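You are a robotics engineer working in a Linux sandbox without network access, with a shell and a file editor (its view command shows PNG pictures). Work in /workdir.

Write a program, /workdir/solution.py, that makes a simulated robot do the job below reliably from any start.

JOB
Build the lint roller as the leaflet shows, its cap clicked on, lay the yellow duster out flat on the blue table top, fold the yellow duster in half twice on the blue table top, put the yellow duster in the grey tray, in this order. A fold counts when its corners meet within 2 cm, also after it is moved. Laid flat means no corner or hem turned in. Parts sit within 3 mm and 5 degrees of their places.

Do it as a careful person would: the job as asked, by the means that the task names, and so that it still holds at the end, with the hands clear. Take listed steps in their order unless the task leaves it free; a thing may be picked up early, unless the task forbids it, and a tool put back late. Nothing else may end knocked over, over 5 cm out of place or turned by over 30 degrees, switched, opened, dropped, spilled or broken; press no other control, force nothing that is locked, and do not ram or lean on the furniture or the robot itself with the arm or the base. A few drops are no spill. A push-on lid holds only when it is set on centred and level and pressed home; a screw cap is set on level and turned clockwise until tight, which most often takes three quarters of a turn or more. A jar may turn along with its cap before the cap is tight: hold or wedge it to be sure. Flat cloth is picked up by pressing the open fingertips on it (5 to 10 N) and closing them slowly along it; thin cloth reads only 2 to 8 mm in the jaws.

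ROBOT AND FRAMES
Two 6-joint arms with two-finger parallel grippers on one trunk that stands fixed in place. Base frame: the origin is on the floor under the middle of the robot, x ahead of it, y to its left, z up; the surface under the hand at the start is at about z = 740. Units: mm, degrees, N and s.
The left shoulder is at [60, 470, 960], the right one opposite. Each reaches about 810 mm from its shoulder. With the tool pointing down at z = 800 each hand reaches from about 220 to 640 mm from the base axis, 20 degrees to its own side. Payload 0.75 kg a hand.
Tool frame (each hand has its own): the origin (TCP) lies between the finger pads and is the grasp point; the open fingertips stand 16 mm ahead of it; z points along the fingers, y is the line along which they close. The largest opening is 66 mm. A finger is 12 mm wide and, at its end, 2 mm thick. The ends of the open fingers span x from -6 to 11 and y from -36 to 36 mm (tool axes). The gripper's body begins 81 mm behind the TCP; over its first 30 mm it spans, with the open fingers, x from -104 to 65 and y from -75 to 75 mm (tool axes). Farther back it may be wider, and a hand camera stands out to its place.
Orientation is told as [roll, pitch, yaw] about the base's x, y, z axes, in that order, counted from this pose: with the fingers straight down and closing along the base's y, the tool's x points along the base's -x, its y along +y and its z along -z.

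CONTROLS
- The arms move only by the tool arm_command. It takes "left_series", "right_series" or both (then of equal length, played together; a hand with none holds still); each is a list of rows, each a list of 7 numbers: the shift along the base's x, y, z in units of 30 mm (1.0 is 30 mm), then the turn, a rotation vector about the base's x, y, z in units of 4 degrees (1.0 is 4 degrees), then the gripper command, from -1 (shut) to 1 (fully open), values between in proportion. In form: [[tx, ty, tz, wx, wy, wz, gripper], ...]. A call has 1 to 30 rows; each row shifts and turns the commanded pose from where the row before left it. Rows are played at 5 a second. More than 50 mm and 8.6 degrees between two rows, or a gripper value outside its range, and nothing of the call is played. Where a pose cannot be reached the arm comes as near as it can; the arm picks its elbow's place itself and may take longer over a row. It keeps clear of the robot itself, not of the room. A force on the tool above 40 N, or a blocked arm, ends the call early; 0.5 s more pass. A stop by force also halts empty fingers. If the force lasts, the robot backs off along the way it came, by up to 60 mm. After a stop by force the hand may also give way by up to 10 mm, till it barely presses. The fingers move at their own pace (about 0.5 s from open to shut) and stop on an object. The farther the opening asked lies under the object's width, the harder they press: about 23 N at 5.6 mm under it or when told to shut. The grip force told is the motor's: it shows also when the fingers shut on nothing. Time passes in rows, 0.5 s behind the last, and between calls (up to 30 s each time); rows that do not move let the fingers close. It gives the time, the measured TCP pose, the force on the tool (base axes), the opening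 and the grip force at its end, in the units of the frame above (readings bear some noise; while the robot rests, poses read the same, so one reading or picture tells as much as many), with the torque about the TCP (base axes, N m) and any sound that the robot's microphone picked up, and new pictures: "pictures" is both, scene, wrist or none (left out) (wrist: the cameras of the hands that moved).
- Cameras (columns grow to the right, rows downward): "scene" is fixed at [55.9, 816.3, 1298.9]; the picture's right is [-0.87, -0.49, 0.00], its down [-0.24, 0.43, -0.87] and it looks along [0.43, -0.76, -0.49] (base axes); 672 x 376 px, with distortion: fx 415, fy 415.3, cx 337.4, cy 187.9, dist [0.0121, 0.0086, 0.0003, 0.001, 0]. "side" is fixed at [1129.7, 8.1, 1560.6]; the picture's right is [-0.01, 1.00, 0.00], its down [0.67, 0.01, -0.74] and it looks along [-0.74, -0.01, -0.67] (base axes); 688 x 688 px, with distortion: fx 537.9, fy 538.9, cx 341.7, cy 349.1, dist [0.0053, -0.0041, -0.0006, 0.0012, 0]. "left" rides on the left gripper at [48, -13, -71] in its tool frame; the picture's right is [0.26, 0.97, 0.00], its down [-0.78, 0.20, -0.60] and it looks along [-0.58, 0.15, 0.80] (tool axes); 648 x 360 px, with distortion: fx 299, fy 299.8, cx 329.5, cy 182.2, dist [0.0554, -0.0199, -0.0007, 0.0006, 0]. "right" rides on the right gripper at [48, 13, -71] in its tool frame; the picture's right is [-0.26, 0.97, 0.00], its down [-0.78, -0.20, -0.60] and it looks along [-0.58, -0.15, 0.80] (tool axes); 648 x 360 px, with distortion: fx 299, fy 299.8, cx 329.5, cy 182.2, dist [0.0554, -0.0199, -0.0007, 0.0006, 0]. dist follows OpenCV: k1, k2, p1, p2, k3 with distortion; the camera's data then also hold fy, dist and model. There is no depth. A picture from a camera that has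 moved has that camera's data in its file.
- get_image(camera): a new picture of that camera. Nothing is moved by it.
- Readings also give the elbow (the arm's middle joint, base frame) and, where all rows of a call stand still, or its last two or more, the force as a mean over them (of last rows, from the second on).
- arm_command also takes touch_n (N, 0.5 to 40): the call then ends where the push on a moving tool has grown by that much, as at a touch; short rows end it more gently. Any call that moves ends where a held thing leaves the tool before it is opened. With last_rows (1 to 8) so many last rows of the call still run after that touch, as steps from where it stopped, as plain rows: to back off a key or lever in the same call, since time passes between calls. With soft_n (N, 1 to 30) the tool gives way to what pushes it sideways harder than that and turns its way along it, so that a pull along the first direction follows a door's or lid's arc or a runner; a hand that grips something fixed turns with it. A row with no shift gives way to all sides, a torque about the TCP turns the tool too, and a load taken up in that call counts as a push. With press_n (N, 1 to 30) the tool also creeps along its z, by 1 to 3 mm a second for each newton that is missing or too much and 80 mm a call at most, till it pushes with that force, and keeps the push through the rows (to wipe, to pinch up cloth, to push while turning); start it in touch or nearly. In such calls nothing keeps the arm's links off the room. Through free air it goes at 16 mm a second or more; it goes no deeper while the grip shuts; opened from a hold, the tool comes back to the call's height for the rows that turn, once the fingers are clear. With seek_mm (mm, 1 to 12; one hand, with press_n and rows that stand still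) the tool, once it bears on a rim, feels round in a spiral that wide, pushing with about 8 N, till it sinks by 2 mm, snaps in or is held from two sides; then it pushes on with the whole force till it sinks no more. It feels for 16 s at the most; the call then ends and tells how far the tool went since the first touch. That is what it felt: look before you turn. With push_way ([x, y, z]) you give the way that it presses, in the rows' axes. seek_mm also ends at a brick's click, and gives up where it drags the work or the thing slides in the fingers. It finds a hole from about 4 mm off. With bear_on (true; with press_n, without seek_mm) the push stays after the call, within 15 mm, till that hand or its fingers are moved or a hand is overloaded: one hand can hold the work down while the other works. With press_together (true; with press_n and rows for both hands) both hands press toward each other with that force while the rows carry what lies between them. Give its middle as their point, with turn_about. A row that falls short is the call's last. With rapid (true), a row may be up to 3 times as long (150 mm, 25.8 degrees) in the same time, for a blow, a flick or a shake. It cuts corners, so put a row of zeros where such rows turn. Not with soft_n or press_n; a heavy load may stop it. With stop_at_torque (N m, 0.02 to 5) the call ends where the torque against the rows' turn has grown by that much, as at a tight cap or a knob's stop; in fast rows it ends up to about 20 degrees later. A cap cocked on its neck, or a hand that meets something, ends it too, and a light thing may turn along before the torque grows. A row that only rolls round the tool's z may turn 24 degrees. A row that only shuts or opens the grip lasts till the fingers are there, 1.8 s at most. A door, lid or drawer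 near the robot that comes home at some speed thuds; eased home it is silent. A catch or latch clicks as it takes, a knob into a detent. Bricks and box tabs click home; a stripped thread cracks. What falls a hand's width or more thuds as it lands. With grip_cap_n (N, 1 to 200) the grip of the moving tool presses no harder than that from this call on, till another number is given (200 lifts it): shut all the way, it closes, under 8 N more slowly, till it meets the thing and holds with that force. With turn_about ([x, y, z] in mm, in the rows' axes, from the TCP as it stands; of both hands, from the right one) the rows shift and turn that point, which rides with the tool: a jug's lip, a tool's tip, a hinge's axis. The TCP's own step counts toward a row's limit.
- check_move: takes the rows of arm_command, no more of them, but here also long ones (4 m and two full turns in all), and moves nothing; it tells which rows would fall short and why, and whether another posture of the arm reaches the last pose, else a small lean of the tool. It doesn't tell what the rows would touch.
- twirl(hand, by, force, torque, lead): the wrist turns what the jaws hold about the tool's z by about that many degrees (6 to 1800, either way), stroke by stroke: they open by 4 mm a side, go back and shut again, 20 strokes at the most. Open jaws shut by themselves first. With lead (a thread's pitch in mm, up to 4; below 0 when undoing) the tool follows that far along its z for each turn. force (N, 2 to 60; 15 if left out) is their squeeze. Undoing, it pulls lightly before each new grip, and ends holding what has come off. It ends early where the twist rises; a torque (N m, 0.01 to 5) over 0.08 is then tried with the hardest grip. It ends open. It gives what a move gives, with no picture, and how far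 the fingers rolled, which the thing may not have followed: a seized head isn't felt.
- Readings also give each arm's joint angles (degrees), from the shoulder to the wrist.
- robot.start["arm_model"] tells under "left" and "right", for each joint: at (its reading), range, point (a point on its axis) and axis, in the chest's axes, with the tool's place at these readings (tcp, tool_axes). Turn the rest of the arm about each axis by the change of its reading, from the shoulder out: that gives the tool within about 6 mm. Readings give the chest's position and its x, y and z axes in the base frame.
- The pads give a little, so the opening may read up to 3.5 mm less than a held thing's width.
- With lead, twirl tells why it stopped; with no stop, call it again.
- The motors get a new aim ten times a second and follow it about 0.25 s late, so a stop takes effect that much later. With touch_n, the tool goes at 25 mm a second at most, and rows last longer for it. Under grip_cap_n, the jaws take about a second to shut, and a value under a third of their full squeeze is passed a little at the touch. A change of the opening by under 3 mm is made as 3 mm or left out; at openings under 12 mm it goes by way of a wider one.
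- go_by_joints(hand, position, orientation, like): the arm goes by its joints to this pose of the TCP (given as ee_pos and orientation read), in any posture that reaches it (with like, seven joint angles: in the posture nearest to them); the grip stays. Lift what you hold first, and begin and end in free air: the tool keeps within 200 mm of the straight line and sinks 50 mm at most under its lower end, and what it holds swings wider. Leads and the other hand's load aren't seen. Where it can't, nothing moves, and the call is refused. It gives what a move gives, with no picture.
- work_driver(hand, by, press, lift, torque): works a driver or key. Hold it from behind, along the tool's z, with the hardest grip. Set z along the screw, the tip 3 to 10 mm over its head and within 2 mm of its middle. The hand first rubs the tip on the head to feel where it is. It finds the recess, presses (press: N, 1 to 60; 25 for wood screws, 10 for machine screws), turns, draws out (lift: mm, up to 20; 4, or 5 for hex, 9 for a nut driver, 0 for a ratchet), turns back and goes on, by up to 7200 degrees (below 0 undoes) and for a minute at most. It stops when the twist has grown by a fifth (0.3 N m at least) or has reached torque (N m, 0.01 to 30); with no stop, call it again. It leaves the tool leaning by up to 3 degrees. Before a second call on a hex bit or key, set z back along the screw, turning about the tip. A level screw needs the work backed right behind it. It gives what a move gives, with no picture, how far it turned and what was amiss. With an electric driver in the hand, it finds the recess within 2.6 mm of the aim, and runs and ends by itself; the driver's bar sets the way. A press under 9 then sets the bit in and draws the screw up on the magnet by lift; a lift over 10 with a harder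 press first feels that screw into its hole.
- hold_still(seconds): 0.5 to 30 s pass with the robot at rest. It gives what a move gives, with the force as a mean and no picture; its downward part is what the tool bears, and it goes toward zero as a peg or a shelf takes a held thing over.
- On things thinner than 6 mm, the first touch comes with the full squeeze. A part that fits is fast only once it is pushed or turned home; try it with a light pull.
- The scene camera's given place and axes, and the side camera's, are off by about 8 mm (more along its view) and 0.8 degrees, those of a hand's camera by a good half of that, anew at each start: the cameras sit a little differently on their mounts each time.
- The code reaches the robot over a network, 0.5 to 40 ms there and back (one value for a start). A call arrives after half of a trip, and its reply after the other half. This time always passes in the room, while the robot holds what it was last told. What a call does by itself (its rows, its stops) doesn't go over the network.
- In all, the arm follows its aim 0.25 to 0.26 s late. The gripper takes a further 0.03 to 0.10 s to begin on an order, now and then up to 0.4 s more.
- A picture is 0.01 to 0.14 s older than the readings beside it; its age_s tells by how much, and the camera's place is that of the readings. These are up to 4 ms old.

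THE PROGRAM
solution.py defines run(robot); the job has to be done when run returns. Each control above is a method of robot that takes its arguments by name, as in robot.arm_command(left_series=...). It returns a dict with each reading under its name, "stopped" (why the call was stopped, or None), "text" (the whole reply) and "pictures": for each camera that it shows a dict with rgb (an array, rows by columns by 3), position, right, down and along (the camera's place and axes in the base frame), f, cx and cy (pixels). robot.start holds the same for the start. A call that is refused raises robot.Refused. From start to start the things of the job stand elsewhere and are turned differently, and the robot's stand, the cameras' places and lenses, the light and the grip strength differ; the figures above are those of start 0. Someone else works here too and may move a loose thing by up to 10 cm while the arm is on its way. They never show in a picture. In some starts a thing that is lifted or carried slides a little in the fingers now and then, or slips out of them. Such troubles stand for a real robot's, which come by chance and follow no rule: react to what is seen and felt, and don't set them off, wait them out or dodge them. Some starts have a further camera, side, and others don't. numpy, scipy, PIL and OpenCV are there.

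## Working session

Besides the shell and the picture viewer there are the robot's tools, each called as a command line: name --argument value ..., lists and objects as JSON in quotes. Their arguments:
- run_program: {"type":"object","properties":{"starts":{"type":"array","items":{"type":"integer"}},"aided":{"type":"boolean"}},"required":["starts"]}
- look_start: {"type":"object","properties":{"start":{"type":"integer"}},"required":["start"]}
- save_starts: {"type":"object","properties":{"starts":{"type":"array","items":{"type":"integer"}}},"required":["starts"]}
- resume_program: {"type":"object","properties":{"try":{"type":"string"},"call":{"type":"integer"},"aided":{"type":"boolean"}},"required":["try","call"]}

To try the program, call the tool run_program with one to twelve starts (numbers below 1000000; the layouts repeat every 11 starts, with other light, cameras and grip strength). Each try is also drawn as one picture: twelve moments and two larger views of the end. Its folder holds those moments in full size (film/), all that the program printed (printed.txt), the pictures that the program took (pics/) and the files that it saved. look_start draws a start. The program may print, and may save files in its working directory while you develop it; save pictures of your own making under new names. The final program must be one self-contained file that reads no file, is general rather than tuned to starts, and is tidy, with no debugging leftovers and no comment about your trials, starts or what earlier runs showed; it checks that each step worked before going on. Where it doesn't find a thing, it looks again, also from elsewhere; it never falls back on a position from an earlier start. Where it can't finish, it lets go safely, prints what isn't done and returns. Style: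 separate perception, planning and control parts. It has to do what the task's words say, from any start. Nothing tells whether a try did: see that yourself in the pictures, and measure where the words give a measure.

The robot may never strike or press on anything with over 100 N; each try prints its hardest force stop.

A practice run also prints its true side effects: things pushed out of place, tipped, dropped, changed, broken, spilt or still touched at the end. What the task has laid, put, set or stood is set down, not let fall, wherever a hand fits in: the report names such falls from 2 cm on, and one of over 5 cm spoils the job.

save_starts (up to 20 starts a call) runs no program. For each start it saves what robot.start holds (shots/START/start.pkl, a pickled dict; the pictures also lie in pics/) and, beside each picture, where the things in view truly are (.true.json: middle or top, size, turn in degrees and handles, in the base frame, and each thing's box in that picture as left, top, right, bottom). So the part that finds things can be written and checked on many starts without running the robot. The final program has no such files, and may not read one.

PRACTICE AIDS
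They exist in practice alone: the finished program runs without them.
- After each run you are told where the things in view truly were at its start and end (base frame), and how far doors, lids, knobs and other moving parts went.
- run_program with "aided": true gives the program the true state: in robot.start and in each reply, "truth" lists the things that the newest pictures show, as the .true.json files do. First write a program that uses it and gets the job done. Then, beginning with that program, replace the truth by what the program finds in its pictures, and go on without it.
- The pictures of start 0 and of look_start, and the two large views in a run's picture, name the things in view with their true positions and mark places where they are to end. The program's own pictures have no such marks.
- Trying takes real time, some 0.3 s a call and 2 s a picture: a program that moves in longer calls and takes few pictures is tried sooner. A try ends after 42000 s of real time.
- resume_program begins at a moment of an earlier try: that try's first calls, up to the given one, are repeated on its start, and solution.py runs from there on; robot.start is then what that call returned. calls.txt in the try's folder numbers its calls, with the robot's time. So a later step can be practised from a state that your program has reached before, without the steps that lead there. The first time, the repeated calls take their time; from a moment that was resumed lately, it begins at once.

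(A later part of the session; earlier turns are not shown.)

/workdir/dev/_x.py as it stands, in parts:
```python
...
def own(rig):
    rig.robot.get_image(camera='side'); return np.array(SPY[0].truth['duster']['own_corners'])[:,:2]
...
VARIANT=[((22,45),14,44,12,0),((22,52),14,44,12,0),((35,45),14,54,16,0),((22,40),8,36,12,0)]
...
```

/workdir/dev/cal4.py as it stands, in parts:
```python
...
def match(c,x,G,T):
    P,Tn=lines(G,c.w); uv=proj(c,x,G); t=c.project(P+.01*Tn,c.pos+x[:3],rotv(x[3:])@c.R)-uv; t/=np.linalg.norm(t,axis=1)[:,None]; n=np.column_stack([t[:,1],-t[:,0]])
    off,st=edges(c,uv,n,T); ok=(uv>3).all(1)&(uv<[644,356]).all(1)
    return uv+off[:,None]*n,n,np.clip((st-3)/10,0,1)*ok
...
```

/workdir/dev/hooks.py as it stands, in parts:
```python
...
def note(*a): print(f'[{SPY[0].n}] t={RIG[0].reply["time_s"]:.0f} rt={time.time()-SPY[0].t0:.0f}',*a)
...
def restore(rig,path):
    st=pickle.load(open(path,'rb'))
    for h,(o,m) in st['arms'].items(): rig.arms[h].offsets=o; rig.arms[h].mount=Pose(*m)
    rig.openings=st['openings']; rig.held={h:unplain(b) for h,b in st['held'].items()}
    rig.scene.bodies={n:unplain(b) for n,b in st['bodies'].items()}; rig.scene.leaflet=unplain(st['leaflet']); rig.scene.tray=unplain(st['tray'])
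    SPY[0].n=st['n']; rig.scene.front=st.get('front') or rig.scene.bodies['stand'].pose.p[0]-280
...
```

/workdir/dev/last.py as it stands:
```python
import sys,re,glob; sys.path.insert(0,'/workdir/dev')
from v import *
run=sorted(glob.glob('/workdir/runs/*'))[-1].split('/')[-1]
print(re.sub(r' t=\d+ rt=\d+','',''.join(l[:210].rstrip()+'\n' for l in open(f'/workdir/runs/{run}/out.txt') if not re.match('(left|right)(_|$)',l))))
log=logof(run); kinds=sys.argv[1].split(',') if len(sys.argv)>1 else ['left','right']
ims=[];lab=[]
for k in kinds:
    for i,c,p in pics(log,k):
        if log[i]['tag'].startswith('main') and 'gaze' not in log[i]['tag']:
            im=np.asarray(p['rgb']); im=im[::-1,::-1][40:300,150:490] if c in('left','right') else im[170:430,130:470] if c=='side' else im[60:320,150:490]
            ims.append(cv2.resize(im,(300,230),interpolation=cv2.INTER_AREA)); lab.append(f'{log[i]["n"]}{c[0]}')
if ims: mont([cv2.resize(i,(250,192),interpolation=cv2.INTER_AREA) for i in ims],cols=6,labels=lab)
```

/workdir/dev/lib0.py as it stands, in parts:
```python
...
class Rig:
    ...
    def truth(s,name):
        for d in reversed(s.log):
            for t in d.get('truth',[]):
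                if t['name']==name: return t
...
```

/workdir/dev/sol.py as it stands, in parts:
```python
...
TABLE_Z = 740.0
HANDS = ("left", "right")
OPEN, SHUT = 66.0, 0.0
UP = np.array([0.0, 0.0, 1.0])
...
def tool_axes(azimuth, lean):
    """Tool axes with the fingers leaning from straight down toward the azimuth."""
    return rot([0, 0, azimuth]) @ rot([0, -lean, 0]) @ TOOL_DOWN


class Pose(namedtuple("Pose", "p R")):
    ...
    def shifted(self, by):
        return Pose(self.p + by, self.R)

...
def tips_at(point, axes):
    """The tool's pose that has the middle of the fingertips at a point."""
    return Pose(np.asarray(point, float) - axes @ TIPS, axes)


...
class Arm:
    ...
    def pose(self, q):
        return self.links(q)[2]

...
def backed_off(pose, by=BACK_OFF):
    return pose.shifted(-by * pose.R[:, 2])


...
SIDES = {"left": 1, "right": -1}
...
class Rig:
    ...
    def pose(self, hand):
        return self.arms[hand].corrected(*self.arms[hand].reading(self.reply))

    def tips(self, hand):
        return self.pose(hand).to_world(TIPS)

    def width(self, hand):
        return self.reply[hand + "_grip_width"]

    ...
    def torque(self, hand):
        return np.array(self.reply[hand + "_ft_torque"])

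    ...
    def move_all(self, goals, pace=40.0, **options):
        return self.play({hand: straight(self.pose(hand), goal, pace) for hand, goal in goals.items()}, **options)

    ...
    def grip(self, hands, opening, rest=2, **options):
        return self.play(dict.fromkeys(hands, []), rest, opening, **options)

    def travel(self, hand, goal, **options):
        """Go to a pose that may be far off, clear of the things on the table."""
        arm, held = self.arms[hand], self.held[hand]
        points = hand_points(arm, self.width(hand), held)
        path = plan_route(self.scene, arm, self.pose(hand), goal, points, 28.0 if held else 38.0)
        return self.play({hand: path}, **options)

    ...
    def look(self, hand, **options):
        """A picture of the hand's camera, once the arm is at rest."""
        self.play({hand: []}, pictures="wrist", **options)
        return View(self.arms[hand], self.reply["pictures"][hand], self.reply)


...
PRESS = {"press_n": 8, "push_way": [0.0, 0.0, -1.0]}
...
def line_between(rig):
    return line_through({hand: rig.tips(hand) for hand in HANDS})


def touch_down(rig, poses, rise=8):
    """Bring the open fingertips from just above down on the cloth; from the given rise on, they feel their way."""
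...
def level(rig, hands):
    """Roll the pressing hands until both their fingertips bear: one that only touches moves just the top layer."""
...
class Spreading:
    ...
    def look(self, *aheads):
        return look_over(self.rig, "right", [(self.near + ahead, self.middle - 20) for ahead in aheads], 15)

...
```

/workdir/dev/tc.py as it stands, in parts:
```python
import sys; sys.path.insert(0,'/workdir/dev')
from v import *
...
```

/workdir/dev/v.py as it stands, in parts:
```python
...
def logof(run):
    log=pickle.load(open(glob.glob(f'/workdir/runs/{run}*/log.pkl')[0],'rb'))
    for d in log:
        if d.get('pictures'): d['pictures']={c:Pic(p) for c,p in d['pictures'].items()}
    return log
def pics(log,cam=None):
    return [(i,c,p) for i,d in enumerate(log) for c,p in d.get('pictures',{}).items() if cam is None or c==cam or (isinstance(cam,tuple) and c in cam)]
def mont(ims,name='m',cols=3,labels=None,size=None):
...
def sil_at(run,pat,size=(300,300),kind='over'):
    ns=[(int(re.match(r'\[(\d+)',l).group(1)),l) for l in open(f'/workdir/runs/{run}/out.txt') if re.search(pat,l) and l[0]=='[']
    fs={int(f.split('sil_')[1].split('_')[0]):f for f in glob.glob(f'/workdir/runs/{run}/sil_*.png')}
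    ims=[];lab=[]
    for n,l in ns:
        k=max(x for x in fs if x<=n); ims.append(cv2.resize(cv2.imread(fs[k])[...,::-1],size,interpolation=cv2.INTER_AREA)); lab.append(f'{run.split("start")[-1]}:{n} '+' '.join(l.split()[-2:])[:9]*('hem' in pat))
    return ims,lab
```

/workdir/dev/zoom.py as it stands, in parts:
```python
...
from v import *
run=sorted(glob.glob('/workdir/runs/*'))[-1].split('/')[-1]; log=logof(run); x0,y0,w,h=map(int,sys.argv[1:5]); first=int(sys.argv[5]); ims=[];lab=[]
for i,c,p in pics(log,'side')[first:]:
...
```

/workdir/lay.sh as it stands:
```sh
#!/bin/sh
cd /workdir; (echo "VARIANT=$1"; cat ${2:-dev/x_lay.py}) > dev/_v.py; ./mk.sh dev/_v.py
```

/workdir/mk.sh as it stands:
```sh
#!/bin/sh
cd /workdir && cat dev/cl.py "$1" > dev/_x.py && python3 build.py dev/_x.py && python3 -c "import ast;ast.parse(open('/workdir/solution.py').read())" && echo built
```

```bash
cd /workdir; python3 dev/last.py side
```

```text
[751] level {'left': '-0.8:44 -0.5:17 0.3:-2', 'right': '1.3:-43 0.5:-28 -0.0:-0'}
[757] TRY (22, 45) 14 44 12 0 W [4.3, 3.3] [4.0, 2.6] gather lag [ 1. 12.  1. -5.] lift lag [-3. -3. 19.  9.] z [40. 44. 28. 20.]
[762]   after [[493.0, 143.0], [484.0, -210.0], [491.0, -198.0], [481.0, 147.0]]
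[774] level {'left': '-1.3:41 -0.3:13 0.2:-18 0.0:22 0.0:1', 'right': '0.7:-39 0.4:-16 -0.3:22 -0.1:-10 -0.0:-9'}
[780] TRY (22, 52) 14 44 12 0 W [3.0, 3.6] [3.0, 3.6] gather lag [-3.  5.  7.  5.] lift lag [-3. -1.  6.  0.] z [45. 26. 41. 27.]
[785]   after [[510.0, 144.0], [494.0, -207.0], [506.0, -185.0], [493.0, 153.0]]
[801] level {'left': '-0.9:51 -0.2:27 0.4:-16 0.0:43 0.1:16', 'right': '0.1:-52 0.1:-28 -0.5:19 -0.0:-49 -0.2:-4'}
  [803] main/play stop: stopped in row 14 (left hand): the held thing left the tool; the commanded pose is now the measured one | sound: None
[807] TRY (35, 45) 14 54 16 0 W [2.0, 9.9] [2.0, 9.9] gather lag [ 3. -5. -3.  5.] lift lag [-43. -11.  -2.  -3.] z [63. 57. 72. 16.]
[812]   after [[518.0, 162.0], [513.0, -183.0], [520.0, -165.0], [473.0, 183.0]]
[824] level {'left': '-1.0:75 -0.6:12', 'right': '0.5:-23 -0.1:7'}
[830] TRY (22, 40) 8 36 12 0 W [4.3, 1.7] [4.0, 1.7] gather lag [ -6. -10.   0.  -8.] lift lag [  8.   9.  10. -22.] z [38. 20.  5. 30.]
[835]   after [[517.0, 168.0], [522.0, -181.0], [538.0, -152.0], [476.0, 192.0]]
```

```bash
cd /workdir && ls runs | tail -22 | tr '\n' ' '; for r in 039 040 041 042 043; do echo "== $r"; sed 's/ t=[0-9]* rt=[0-9]*//' runs/${r}_start58/out.txt | cut -c1-190 | grep -v "hover left\|hover right" | tail -28; done
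```

```text
036_start59 036_start60 036_start61 036_start62 036_start63 037_start58 038_start58 039_start58 040_start58 041_start58 042_start58 043_start58 044_start58 045_start58 046_start58 047_start58 048_start58 049_start58 050_start58 051_start58 052_start58 053_start58 == 039
[769] target right [ 539.7 -207.4] None
[771] landed [[486, -59, 772], [510, -5, 743], [523, -19, 742], [485, -52, 757]] open 0.26 top 772.0 
[772] left [482.5 -63.9 753.6] [484.6 -62.2]
[773] right [ 503.5 -172.5  751.9] [ 503.5 -173.7]
[775] opened [[510, -50, 780], [510, -4, 743], [523, -19, 742], [491, -48, 753]] open 0.26 top 780.0 
[783] RECT (175, 175) sides [166.8 185.3 176.6 173.9] faults [11.3  8.1] [[514, -50, 778], [509, -3, 743], [522, -18, 743], [490, -42, 749]] open 0.26 top 778.0 
[783] GAPS [19.8 38.5 40.4 43.8 48.1 58.8]
[783] True
[792] w 3.6
[793] scooped [[517, -43, 775], [502, 3, 743], [516, -11, 742], [489, -37, 754]] open 0.24 top 777.0 
[796] up [[524, -98, 771], [511, -52, 743], [524, -67, 742], [494, -90, 753]] open 0.23 top 811.0 
[798] half [[496, -228, 741], [475, -198, 743], [486, -214, 742], [455, -220, 752]] open 0.23 top 830.0 
[800] in [[489, -315, 745], [465, -291, 747], [476, -304, 747], [446, -317, 762]] open 0.25 top 792.0 
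[808] RECT (175, 175) sides [163.7 182.7 202.3 176.1] faults [27.2 16.4] [[489, -315, 745], [465, -290, 747], [476, -304, 747], [447, -317, 762]] open 0.26 top 781.0 
[808] GAPS [17.1 17.8 34.7 35.1 35.7 45.4]
Traceback (most recent call last):
  File "solution.py", line 2396, in run
    try: main(rig,spy)
         ~~~~^^^^^^^^^
  File "solution.py", line 2508, in main
    transport(rig,V,second_fold(rig,V,first_fold(rig,V)))
    ~~~~~~~~~^^^^^^^^^^^^^^^^^^^^^^^^^^^^^^^^^^^^^^^^^^^^
  File "solution.py", line 2504, in transport
    look_at_rectangle(rig,tray.p[:2],(175,175),TRAY_FLOOR+8)
    ~~~~~~~~~~~~~~~~~^^^^^^^^^^^^^^^^^^^^^^^^^^^^^^^^^^^^^^^
  File "solution.py", line 2157, in look_at_rectangle
    raise Setback("the duster doesn't lie as it should")
<run_path>.Setback: the duster doesn't lie as it should
== 040
[711] RECT (350.0, 350.0) sides [348.9 351.2 354.4 357.8] faults [1.9 4.2] [[582, 126, 746], [574, -223, 743], [222, -223, 741], [229, 133, 741]] open 1.0 top 749.0 
[711] GAPS [349.1 352.  353.1 356.1 495.7 501.4]
[724] lifted [[426, 128, 763], [412, -222, 766], [411, -225, 765], [414, 131, 762]] open 0.07 top 942.0 
[737] RECT (350, 175) sides [170.7 356.5 174.7 358.2] faults [17.7  6.2] [[477, 125, 746], [471, -226, 744], [467, -230, 743], [466, 127, 742]] open 0.5 top 756.0 
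[737] GAPS [  5.7  11.9 351.1 353.  355.2 357. ]
[737] False
[739] corner [ 467.7 -232.8] [ 464.6 -235.7]
[746] down [2.7 1.4 2.2]
[749] shut [ 415.7 -204.7] 2.6
[750] gripped [[478, 118, 746], [456, -222, 756], [455, -216, 741], [467, 120, 742]] open 0.48 top 768.0 
[750] margin 49.66893037008759 flap 29.67887766020412
[752] drawn [[513, -25, 746], [448, -290, 905], [442, -283, 890], [503, -23, 742]] open 0.36 top 914.0 
[754] upright [[513, -25, 746], [452, -241, 895], [449, -231, 875], [503, -23, 742]] open 0.32 top 900.0 
[756] target [508. -24.] [511.9 -27.6]
[759] hover [[513, -19, 746], [488, -95, 793], [493, -88, 770], [502, -17, 742]] open 0.26 top 794.0 
[760] own None
[762] landed [[507, -7, 748], [490, -68, 774], [494, -65, 749], [496, -6, 742]] open 0.26 top 776.0 
[763] [459.2 -52.8 755. ] [457.6 -52.7]
[770] RECT (175, 175) sides [175.4 176.8 184.  169.2] faults [9.9 7.2] [[507, -5, 746], [509, -6, 761], [504, -24, 757], [496, -5, 742]] open 0.26 top 776.0 
[770] GAPS [11.7 15.2 19.1 22.2 23.  25.5]
[770] True
[779] w 6.6
[780] scooped [[511, 3, 745], [516, 0, 758], [511, -18, 756], [501, 3, 741]] open 0.24 top 776.0 
[783] up [[506, -56, 744], [511, -59, 757], [504, -78, 756], [496, -55, 741]] open 0.23 top 806.0 
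[785] half [[469, -204, 743], [472, -203, 746], [466, -221, 752], [459, -203, 741]] open 0.22 top 828.0 
[787] in [[460, -295, 748], [467, -298, 756], [460, -319, 756], [451, -296, 745]] open 0.24 top 786.0 
[795] RECT (175, 175) sides [173.3 181.4 186.2 165.8] faults [9.3 6.1] [[460, -299, 748], [467, -301, 756], [461, -322, 756], [451, -300, 746]] open 0.26 top 776.0 
[795] GAPS [ 9.3 10.8 18.9 21.8 24.4 26.2]
== 041
[739] start [[260, -20, 744], [613, -13, 743], [623, -27, 743], [265, -26, 741]] open 0.5 top 761.0 
[739] False
[747] down [-0.5  4.1 17.4] [257.4 -33.8 757.4]
[749] 0 [262.2 -34.5 745.7] 32.7
[751] 1 [268.  -39.4 743.9] 22.1
[753] 2 [274.4 -42.5 744.4] 10.6
[755] 3 [277.3 -44.2 744.4] 2.0
[757] gripped [[281, -29, 741], [610, -11, 743], [622, -27, 743], [280, -32, 740]] open 0.49 top 759.0 
[759] [279.8 -34.7 769. ] 1.7
[760] up [[283, -20, 765], [610, -11, 743], [622, -27, 743], [273, -24, 742]] open 0.49 top 779.0 
[766] released [[255, -13, 755], [594, -4, 743], [607, -20, 744], [248, -20, 742]] open 0.5 top 760.0 
Traceback (most recent call last):
  File "solution.py", line 2397, in run
    try: main(rig,spy)
         ~~~~^^^^^^^^^
  File "solution.py", line 2450, in main
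    c=own(rig); pose=plan_stance(rig.scene,rig.arms[h],np.array([x,-45.]),-45); note('lean',lean_of(pose))
                                                                                            ~~~~~~~^^^^^^
  File "solution.py", line 1142, in lean_of
    return np.degrees(np.arccos(np.clip(-pose.R[2, 2], -1, 1)))
                                         ^^^^^^
AttributeError: 'NoneType' object has no attribute 'R'
== 042
[739] start [[260, -20, 744], [613, -13, 743], [623, -27, 743], [265, -26, 741]] open 0.5 top 761.0 
[739] lean 0.0
[746] pressed 2 [291.7 -48.8 743.6] [[263, -25, 748], [613, -13, 743], [623, -27, 743], [267, -30, 741]] open 0.49 top 761.0 
[747] moved [-1.9  0.7 -0. ] [ 6.1 -9.1  6. ]
[748] dragged [[261, -25, 749], [613, -13, 743], [623, -27, 743], [265, -30, 741]] open 0.5 top 761.0 
[751] off [[253, -20, 743], [607, -10, 743], [617, -24, 743], [258, -26, 741]] open 0.51 top 761.0 
[751] lean 0.0
[756] pressed 8 [292.7 -49.6 743.2] [[255, -23, 747], [607, -10, 743], [617, -24, 743], [260, -29, 741]] open 0.5 top 761.0 
[757] moved [-1.2  4.6  0.3] [ 2.4 -8.1 10.4]
[758] dragged [[254, -19, 749], [607, -10, 743], [617, -24, 743], [259, -25, 741]] open 0.51 top 761.0 
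[761] off [[252, -5, 743], [606, -11, 743], [615, -25, 743], [257, -12, 741]] open 0.51 top 761.0 
[761] lean 0.0
[766] pressed 3 [286.  -39.1 743.2] [[254, -8, 746], [605, -11, 743], [615, -25, 743], [259, -15, 742]] open 0.5 top 761.0 
[767] moved [ 7.1 -9.9  0.2] [-5.9 10.9  5.4]
[768] dragged [[261, -19, 748], [605, -10, 743], [615, -25, 743], [266, -25, 742]] open 0.49 top 758.0 
[771] off [[255, -13, 743], [605, -10, 743], [615, -25, 743], [261, -19, 741]] open 0.5 top 758.0 
Traceback (most recent call last):
  File "solution.py", line 2397, in run
    try: main(rig,spy)
         ~~~~^^^^^^^^^
  File "solution.py", line 2433, in main
    pose=plan_stance(rig.scene,rig.arms[h],np.array(p,float),-30); note('lean',lean_of(pose))
                                                                               ~~~~~~~^^^^^^
  File "solution.py", line 1142, in lean_of
    return np.degrees(np.arccos(np.clip(-pose.R[2, 2], -1, 1)))
                                         ^^^^^^
AttributeError: 'NoneType' object has no attribute 'R'
== 043
[744] GAPS [  5.7  11.9 351.1 353.  355.2 357. ]
[745] left True [310.4 -42.5 740. ]
[746] right True [462.9 -44.8 740. ]
[756] down left [0.6 3.2 5. ]
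[757] down right [-3.1 -3.   3.9]
[760] shut left [331.4 -47.5 744.9] 2.0
[761] shut right [454.2 -42.7 744.8] 3.6
[762] gripped [[478, 126, 746], [488, -213, 744], [484, -219, 743], [467, 127, 741]] open 0.44 top 759.0 
[763] SHORT right [437.4 -47.7 772.9] [454.2 -42.7 800. ] time_s: 1174.5
left_ee_pos: [331.8, -31.2, 795.7]
left_orientation: [-1.8, -24.9, -87.8]
left_force: [0.0, -0.8, -5.0]
left_ft_torque: [-0.07, -0.08, -0.04]
left_grip_width: 2.0
left_finger_force: 17.
[764] 60 [[482, 114, 749], [484, -206, 744], [480, -212, 742], [472, 116, 741]] open 0.4 top 794.0 
[768] lifted [[476, 47, 811], [492, -81, 786], [472, -87, 761], [473, 27, 798]] open 0.16 top 948.0 
[768] GAPS [ 24.   32.6 110.3 119.9 131.4 143.1] rel [[-2.0, 70.0, 22.0], [14.0, -58.0, -3.0], [-6.0, -64.0, -28.0], [-5.0, 50.0, 9.0]]
[772] back [[474, 137, 814], [477, 15, 783], [454, 13, 759], [469, 117, 801]] open 0.14 top 953.0 
[774] ramp [[484, 66, 744], [472, -2, 741], [454, -13, 741], [468, 63, 741]] open 0.24 top 786.0 
[774] GAPS [16.6 21.1 65.1 69.1 77.3 84.6] rel [[14.0, 38.0, 2.0], [2.0, -30.0, -1.0], [-16.0, -42.0, -1.0], [-2.0, 34.0, -1.0]]
[776] dragged [[484, 42, 743], [472, -28, 742], [454, -35, 741], [468, 39, 741]] open 0.25 top 774.0 
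[776] GAPS [16.4 19.3 67.1 71.  75.3 82.7] rel [[14.0, 38.0, 1.0], [2.0, -32.0, 0.0], [-16.0, -40.0, -1.0], [-2.0, 34.0, -1.0]]
[778] [array([ 331.9, -123. ,  761.7]), array([ 452.8, -117.3,  758.6])]
[781] released [[483, 43, 743], [473, -28, 741], [454, -35, 741], [468, 39, 741]] open 0.26 top 777.0 
[781] GAPS [15.7 20.2 67.2 71.7 75.3 83.2] rel [[14.0, 38.0, 2.0], [4.0, -33.0, -0.0], [-16.0, -40.0, -0.0], [-2.0, 34.0, -0.0]]
[788] RECT (175, 175) sides [175.  170.5 175.8 184.6] faults [ 9.6 12.7] [[483, 43, 743], [473, -28, 741], [454, -35, 741], [468, 39, 741]] open 0.26 top 777.0 
[788] GAPS [15.7 20.2 67.2 71.7 75.3 83.2]
```

```bash
cd /workdir && cat > dev/x_p3.py <<'E'
def main(rig,spy):
    restore(rig,'/workdir/runs/036_start58/ck_flat.pkl'); SPY[0].n=779
    for k,(x,ys,press,opening) in enumerate(VARIANT):
        poses={h:tips_at([x,y,TABLE_Z],tool_axes(-90*SIDES[h],40)) for h,y in zip(HANDS,ys)}
        globals()['PINCH_OPENING']=opening; P={**PRESS,'press_n':press}; globals()['FIRM_PRESS']=P
        if k: rig.move_all({h:poses[h].shifted(35*UP) for h in HANDS},25,opening=opening)
        else: [rig.travel(h,backed_off(poses[h],45),opening=opening) for h in HANDS]
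        touch_down(rig,poses); level(rig,HANDS); c0=own(rig); rig.look('left',**P)
        for o in (33,24,15,7,0):
            rig.grip(HANDS,o*opening/44,3,gradually=True,pictures='wrist',**P)
            note(o,[rig.width(h) for h in HANDS],[round(rig.tips(h)[2],1) for h in HANDS],[rig.torque(h)[1] for h in HANDS],(np.array(SPY[0].truth['duster']['own_corners'])[:,:2]-c0).round().astype(int).tolist())
        rig.grip(HANDS,SHUT); rig.move_all({h:rig.pose(h).shifted(55*UP) for h in HANDS},8,pictures='wrist')
        note('lifted',[rig.width(h) for h in HANDS],(np.array(SPY[0].truth['duster']['own_corners'])[:,:2]-c0).round().astype(int).tolist())
        if k<len(VARIANT)-1:
            rig.move_all({h:poses[h].shifted(8*UP) for h in HANDS},10); rig.grip(HANDS,SHUT,6,**PRESS)
            rig.grip(HANDS,64,10,gradually=True,**PRESS); rig.move_all({h:rig.pose(h).shifted(45*UP) for h in HANDS},10); note('  after',own(rig).tolist())
E
./lay.sh "[(389,(-30,-148),12,44),(389,(-32,-148),12,44)]" dev/x_p3.py
```

```text
built
```

resume_program --try "049_start58" --call 779 --aided true

```text
start 58: the program ran to its end; ended at 1264 s after 43 calls; force stops 0; side effects: lr duster is still touched; picture: runs/054_start58/film.png
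truly, at the start (base frame, mm): roller drum middle [322.0, 168.0, 784.0], turned -48.0 degrees; bearing ring middle [306.0, 338.0, 746.0], turned -147.0 degrees; fresh lint roll middle [402.0, 222.0, 790.0], turned 15.0 degrees; roller cover middle [610.0, 371.0, 802.0], turned -35.0 degrees; roller end cap middle [212.0, 192.0, 749.0], turned 137.0 degrees; yellow duster middle [517.0, -117.0, 762.0], its own corners [[605.0, -31.0, 768.0], [506.0, -91.0, 741.0], [398.0, -151.0, 741.0], [585.0, -128.0, 768.0]], 20% lying open; blue table top top [560.0, -45.0, 740.0], turned -90.0 degrees; tray top [390.0, -390.0, 744.0], turned -90.0 degrees; lint roller handle middle [490.0, 225.0, 849.0], turned -90.0 degrees
truly, at the end (base frame, mm): roller cover middle [488.0, 224.0, 903.0], turned 15.0 degrees; yellow duster middle [389.0, -94.0, 755.0], its own corners [[231.0, -12.0, 744.0], [533.0, -10.0, 743.0], [542.0, -19.0, 743.0], [233.0, -21.0, 741.0]], 40% lying open; blue table top top [560.0, -45.0, 740.0], turned -90.0 degrees; tray top [390.0, -390.0, 744.0], turned -90.0 degrees; grey tray middle [390.0, -390.0, 755.0], turned -90.0 degrees; lint roller handle middle [489.0, 225.0, 849.0], turned -90.0 degrees
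```

```bash
cd /workdir && cat > dev/near.py <<'E'
import sys,re,glob; sys.path.insert(0,'/workdir/dev')
from v import *
run=sorted(glob.glob('/workdir/runs/*'))[-1].split('/')[-1]
print(re.sub(r' t=\d+ rt=\d+|np.float64','',''.join(l[:230].rstrip()+'\n' for l in open(f'/workdir/runs/{run}/out.txt') if not re.match('(left|right)(_|$)',l))))
log=logof(run); ims=[]; lab=[]
for k in sys.argv[1].split(','):
    for i,c,p in pics(log,k):
        if 'gaze' not in log[i]['tag'] and log[i]['tag'].startswith('main'):
            im=np.asarray(p['rgb'])[::-1,::-1][150:350,190:450]; ims.append((255*(im/255.)**0.6).astype(np.uint8)); lab.append(f'{log[i]["n"]}{c[0]}')
mont(ims,cols=int(sys.argv[2]) if len(sys.argv)>2 else 5,labels=lab,size=(312,240))
E
python3 dev/near.py left 5
```

```text
[789] level {'left': '-0.1:-14 0.0:4', 'right': '-0.6:26 -0.1:1'}
[792] 33 [33.3, 33.0] [(747.1), (745.2)] [(0.03), (-0.06)] [[11, 3], [-5, 2], [-4, 2], [12, 3]]
[793] 24 [22.4, 23.1] [(747.1), (744.9)] [(0.09), (-0.05)] [[15, 2], [-8, 2], [-8, 2], [16, 2]]
[794] 15 [15.5, 14.5] [(747.1), (745.3)] [(0.12), (0.04)] [[21, 1], [-12, 4], [-12, 4], [22, 2]]
  [795] main/grip/play stop: stopped in row 2 (right hand): the held thing left the tool; the commanded pose is now the measured one | sound: None
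[795] 7 [13.9, 9.9] [(747.6), (745.9)] [(0.1), (-0.09)] [[22, 1], [-12, 3], [-12, 3], [23, 1]]
[796] 0 [2.3, 3.0] [(747.2), (745.3)] [(0.03), (0.05)] [[31, 0], [-23, -5], [-6, -9], [29, -1]]
[798] lifted [2.3, 3.0] [[26, 0], [-33, -7], [-18, -13], [24, -1]]
[803]   after [[203.0, -3.0], [542.0, 1.0], [557.0, -10.0], [205.0, -11.0]]
[813] level {'left': '0.5:-33 0.4:-6', 'right': '-0.1:1 -0.2:2'}
[816] 33 [33.3, 33.0] [(747.3), (745.3)] [(0.1), (0.16)] [[11, 4], [1, -3], [-2, -1], [11, 3]]
[817] 24 [24.1, 23.8] [(747.0), (745.2)] [(0.16), (-0.03)] [[17, 4], [-1, -3], [-7, 0], [17, 3]]
[818] 15 [13.9, 15.2] [(747.2), (745.2)] [(0.23), (0.01)] [[20, 2], [-4, -4], [-10, -1], [20, 1]]
  [819] main/grip/play stop: stopped in row 3 (left hand): the held thing left the tool; the commanded pose is now the measured one | sound: None
[819] 7 [7.3, 11.6] [(747.8), (745.8)] [(0.1), (-0.01)] [[22, 0], [-4, -6], [-10, -3], [22, 0]]
[820] 0 [4.0, 8.2] [(747.4), (745.3)] [(0.14), (0.12)] [[26, -3], [0, -6], [-6, -3], [26, -3]]
[822] lifted [4.0, 2.6] [[26, -10], [-11, -10], [-17, -7], [27, -11]]
```

View /workdir/view/m.png

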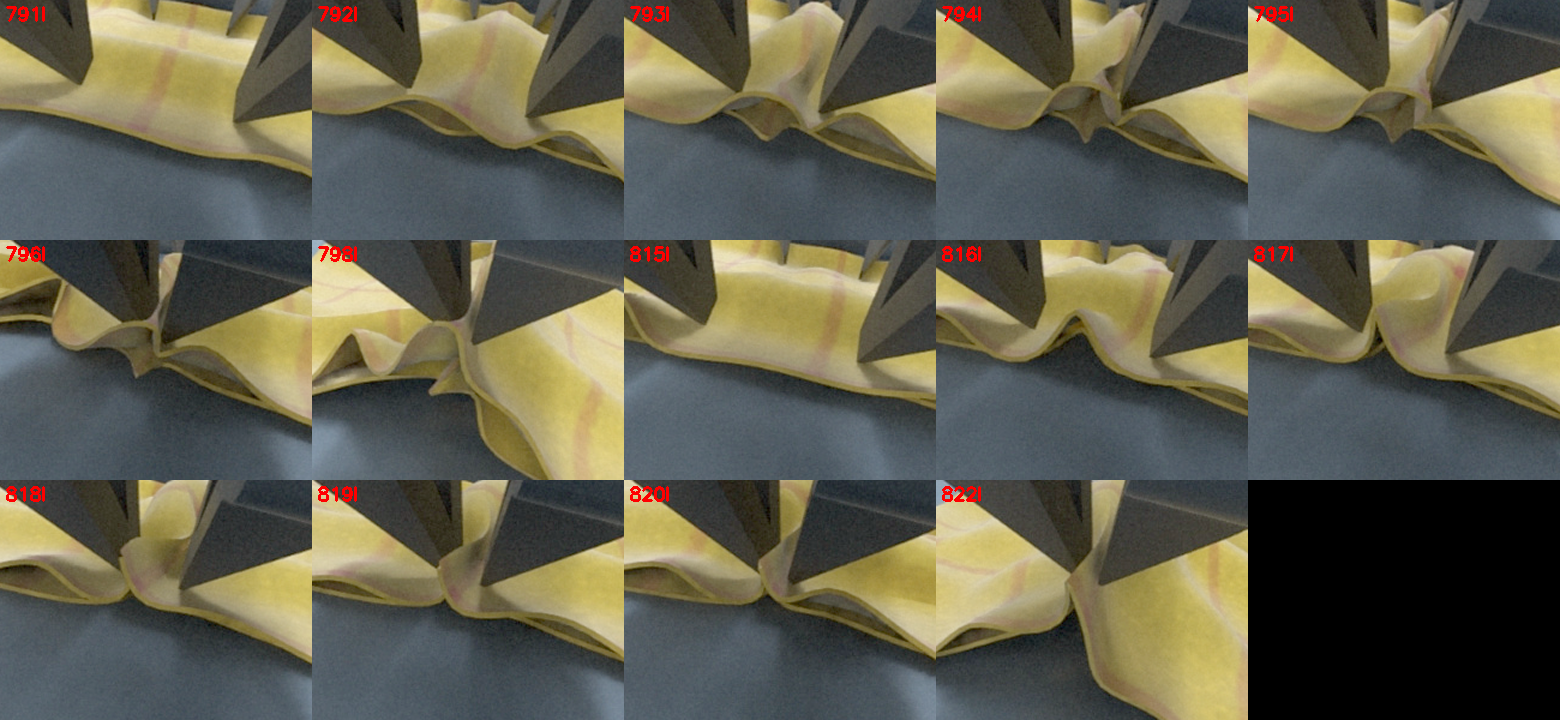

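```bash
cd /workdir && cat > dev/x_p4.py <<'E'
def main(rig,spy):
    restore(rig,'/workdir/runs/036_start58/ck_flat.pkl'); SPY[0].n=779
    span=lambda: round(line_between(rig).span,1)
    for k,(margins,press,opening,apart) in enumerate(VARIANT):
        c=own(rig); x=(c[0,0]+c[1,0])/2; hem=c[:2,1].mean(); ys=(hem-margins[0],hem-175+margins[1])
        poses={h:tips_at([x,y,TABLE_Z],tool_axes(90*SIDES[h],-13)) for h,y in zip(HANDS,ys)}
        globals()['PINCH_OPENING']=opening; P={**PRESS,'press_n':press}; globals()['FIRM_PRESS']=P
        if k: rig.move_all({h:poses[h].shifted(35*UP) for h in HANDS},25,opening=opening)
        else:
            for h in HANDS: rig.travel(h,poses[h].shifted([0,SIDES[h]*40,45]),opening=opening)
        touch_down(rig,poses); s=[ys[0]-ys[1],span()]; level(rig,HANDS); s.append(span())
        rig.move_all({h:rig.pose(h).shifted([0,SIDES[h]*apart,0]) for h in HANDS},3,**P); s.append(span()); level(rig,HANDS)
        c0=own(rig); rig.grip(HANDS,None,1,pictures='wrist',**P); rel=lambda: (np.array(SPY[0].truth['duster']['own_corners'])[:,:2]-c0).round().astype(int).tolist()
        rig.grip(HANDS,20,6,gradually=True,pictures='wrist',**P)
        if rig.grip(HANDS,SHUT,6,gradually=True,**P): rig.grip(HANDS,SHUT,4,gradually=True,**P)
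        rig.grip(HANDS,SHUT,pictures='wrist'); s.append(span()); note('shut',[rig.width(h) for h in HANDS],rel())
        rig.move_all({h:rig.pose(h).shifted([0,-SIDES[h]*apart,20]) for h in HANDS},5,rest=0); s.append(span())
        rig.move_all({h:rig.pose(h).shifted(45*UP) for h in HANDS},8,pictures='wrist'); s.append(span())
        note('lifted',[rig.width(h) for h in HANDS],rel(),'spans',s)
        if k<len(VARIANT)-1:
            rig.move_all({h:poses[h].shifted(8*UP) for h in HANDS},10); rig.grip(HANDS,SHUT,6,**PRESS)
            rig.grip(HANDS,60,10,gradually=True,**PRESS); rig.move_all({h:rig.pose(h).shifted(45*UP) for h in HANDS},10); note('  after',own(rig).tolist())
E
./lay.sh "[((32,36),14,42,9),((32,36),14,42,9),((32,36),18,38,12)]" dev/x_p4.py
```

```text
built
```

resume_program --try "049_start58" --call 779 --aided true

```text
start 58: the program ran to its end; ended at 1330 s after 87 calls; force stops 0; side effects: lr duster is still touched; picture: runs/055_start58/film.png
truly, at the start (base frame, mm): roller drum middle [322.0, 168.0, 784.0], turned -48.0 degrees; bearing ring middle [306.0, 338.0, 746.0], turned -147.0 degrees; fresh lint roll middle [402.0, 222.0, 790.0], turned 15.0 degrees; roller cover middle [610.0, 371.0, 802.0], turned -35.0 degrees; roller end cap middle [212.0, 192.0, 749.0], turned 137.0 degrees; yellow duster middle [517.0, -117.0, 762.0], its own corners [[605.0, -31.0, 768.0], [506.0, -91.0, 741.0], [398.0, -151.0, 741.0], [585.0, -128.0, 768.0]], 20% lying open; blue table top top [560.0, -45.0, 740.0], turned -90.0 degrees; tray top [390.0, -390.0, 744.0], turned -90.0 degrees; lint roller handle middle [490.0, 225.0, 849.0], turned -90.0 degrees
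truly, at the end (base frame, mm): roller cover middle [488.0, 224.0, 903.0], turned 15.0 degrees; yellow duster middle [384.0, -77.0, 755.0], its own corners [[241.0, 4.0, 745.0], [506.0, 21.0, 744.0], [510.0, 16.0, 742.0], [238.0, -15.0, 742.0]], 37% lying open; blue table top top [560.0, -45.0, 740.0], turned -90.0 degrees; tray top [390.0, -390.0, 744.0], turned -90.0 degrees; lint roller handle middle [489.0, 225.0, 849.0], turned -90.0 degrees; grey tray middle [390.0, -390.0, 755.0], turned -90.0 degrees
```

```bash
cd /workdir && sed -i 's/\[150:350,190:450\]/[110:350,170:482]/' dev/near.py && python3 dev/near.py left,right 4
```

```text
[794] level {'left': '-1.4:37 -0.6:21 0.0:-2', 'right': '0.2:-34 -0.3:7 -0.2:-1'}
[799] level {'left': '-0.3:25 0.5:-20 -0.2:23 0.3:4', 'right': '0.5:-41 -0.3:13 0.1:-20 -0.1:1'}
  [802] main/grip/play stop: stopped in row 6 (left hand): the held thing left the tool; the commanded pose is now the measured one | sound: None
[804] shut [2.6, 3.3] [[36, 0], [-14, 7], [-5, 4], [38, -3]]
[806] lifted [2.6, 3.0] [[32, 3], [-28, -3], [-19, -7], [33, 0]] spans [(107.0), (105.0), (96.1), (101.5), (86.2), (83.3), (85.3)]
[811]   after [[208.0, 2.0], [542.0, 7.0], [553.0, -4.0], [216.0, -7.0]]
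[825] level {'left': '-1.2:25 -0.4:-7 -0.4:-5 -0.4:11 -0.4:5', 'right': '1.0:-51 0.3:-16 -0.3:13 0.4:-32 -0.0:-7'}
[828] level {'left': '-0.8:27 -0.4:-9', 'right': '0.4:-38 -0.2:11'}
  [832] main/grip/play stop: stopped in row 5 (left hand): the held thing left the tool; the commanded pose is now the measured one | sound: None
  [833] main/grip/play stop: stopped in row 2 (left hand): the held thing left the tool; the commanded pose is now the measured one | sound: None
[834] shut [2.6, 3.6] [[30, 1], [-7, 2], [-10, 3], [16, -8]]
[836] lifted [2.6, 3.6] [[52, 5], [-27, -1], [-27, -2], [37, -4]] spans [(107.0), (105.2), (93.9), (102.1), (99.0), (85.1), (82.3)]
[841]   after [[240.0, 13.0], [515.0, 18.0], [517.0, 13.0], [233.0, -5.0]]
[854] level {'left': '-1.8:38 -1.1:24 -0.3:-7', 'right': '0.6:-58 0.2:-25 -0.4:-4'}
[859] level {'left': '-0.7:24 -0.3:-1 -0.3:-12 -0.3:-9', 'right': '0.5:-52 -0.2:-18 -0.9:19 -0.5:-12'}
  [862] main/grip/play stop: stopped in row 6 (right hand): the held thing left the tool; the commanded pose is now the measured one | sound: None
[864] shut [2.6, 3.6] [[6, -8], [-9, -2], [-8, -1], [8, -9]]
[866] lifted [2.6, 3.3] [[5, -8], [-12, -1], [-11, -1], [7, -9]] spans [(107.0), (103.7), (89.1), (96.9), (78.6), (72.5), (75.8)]
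```

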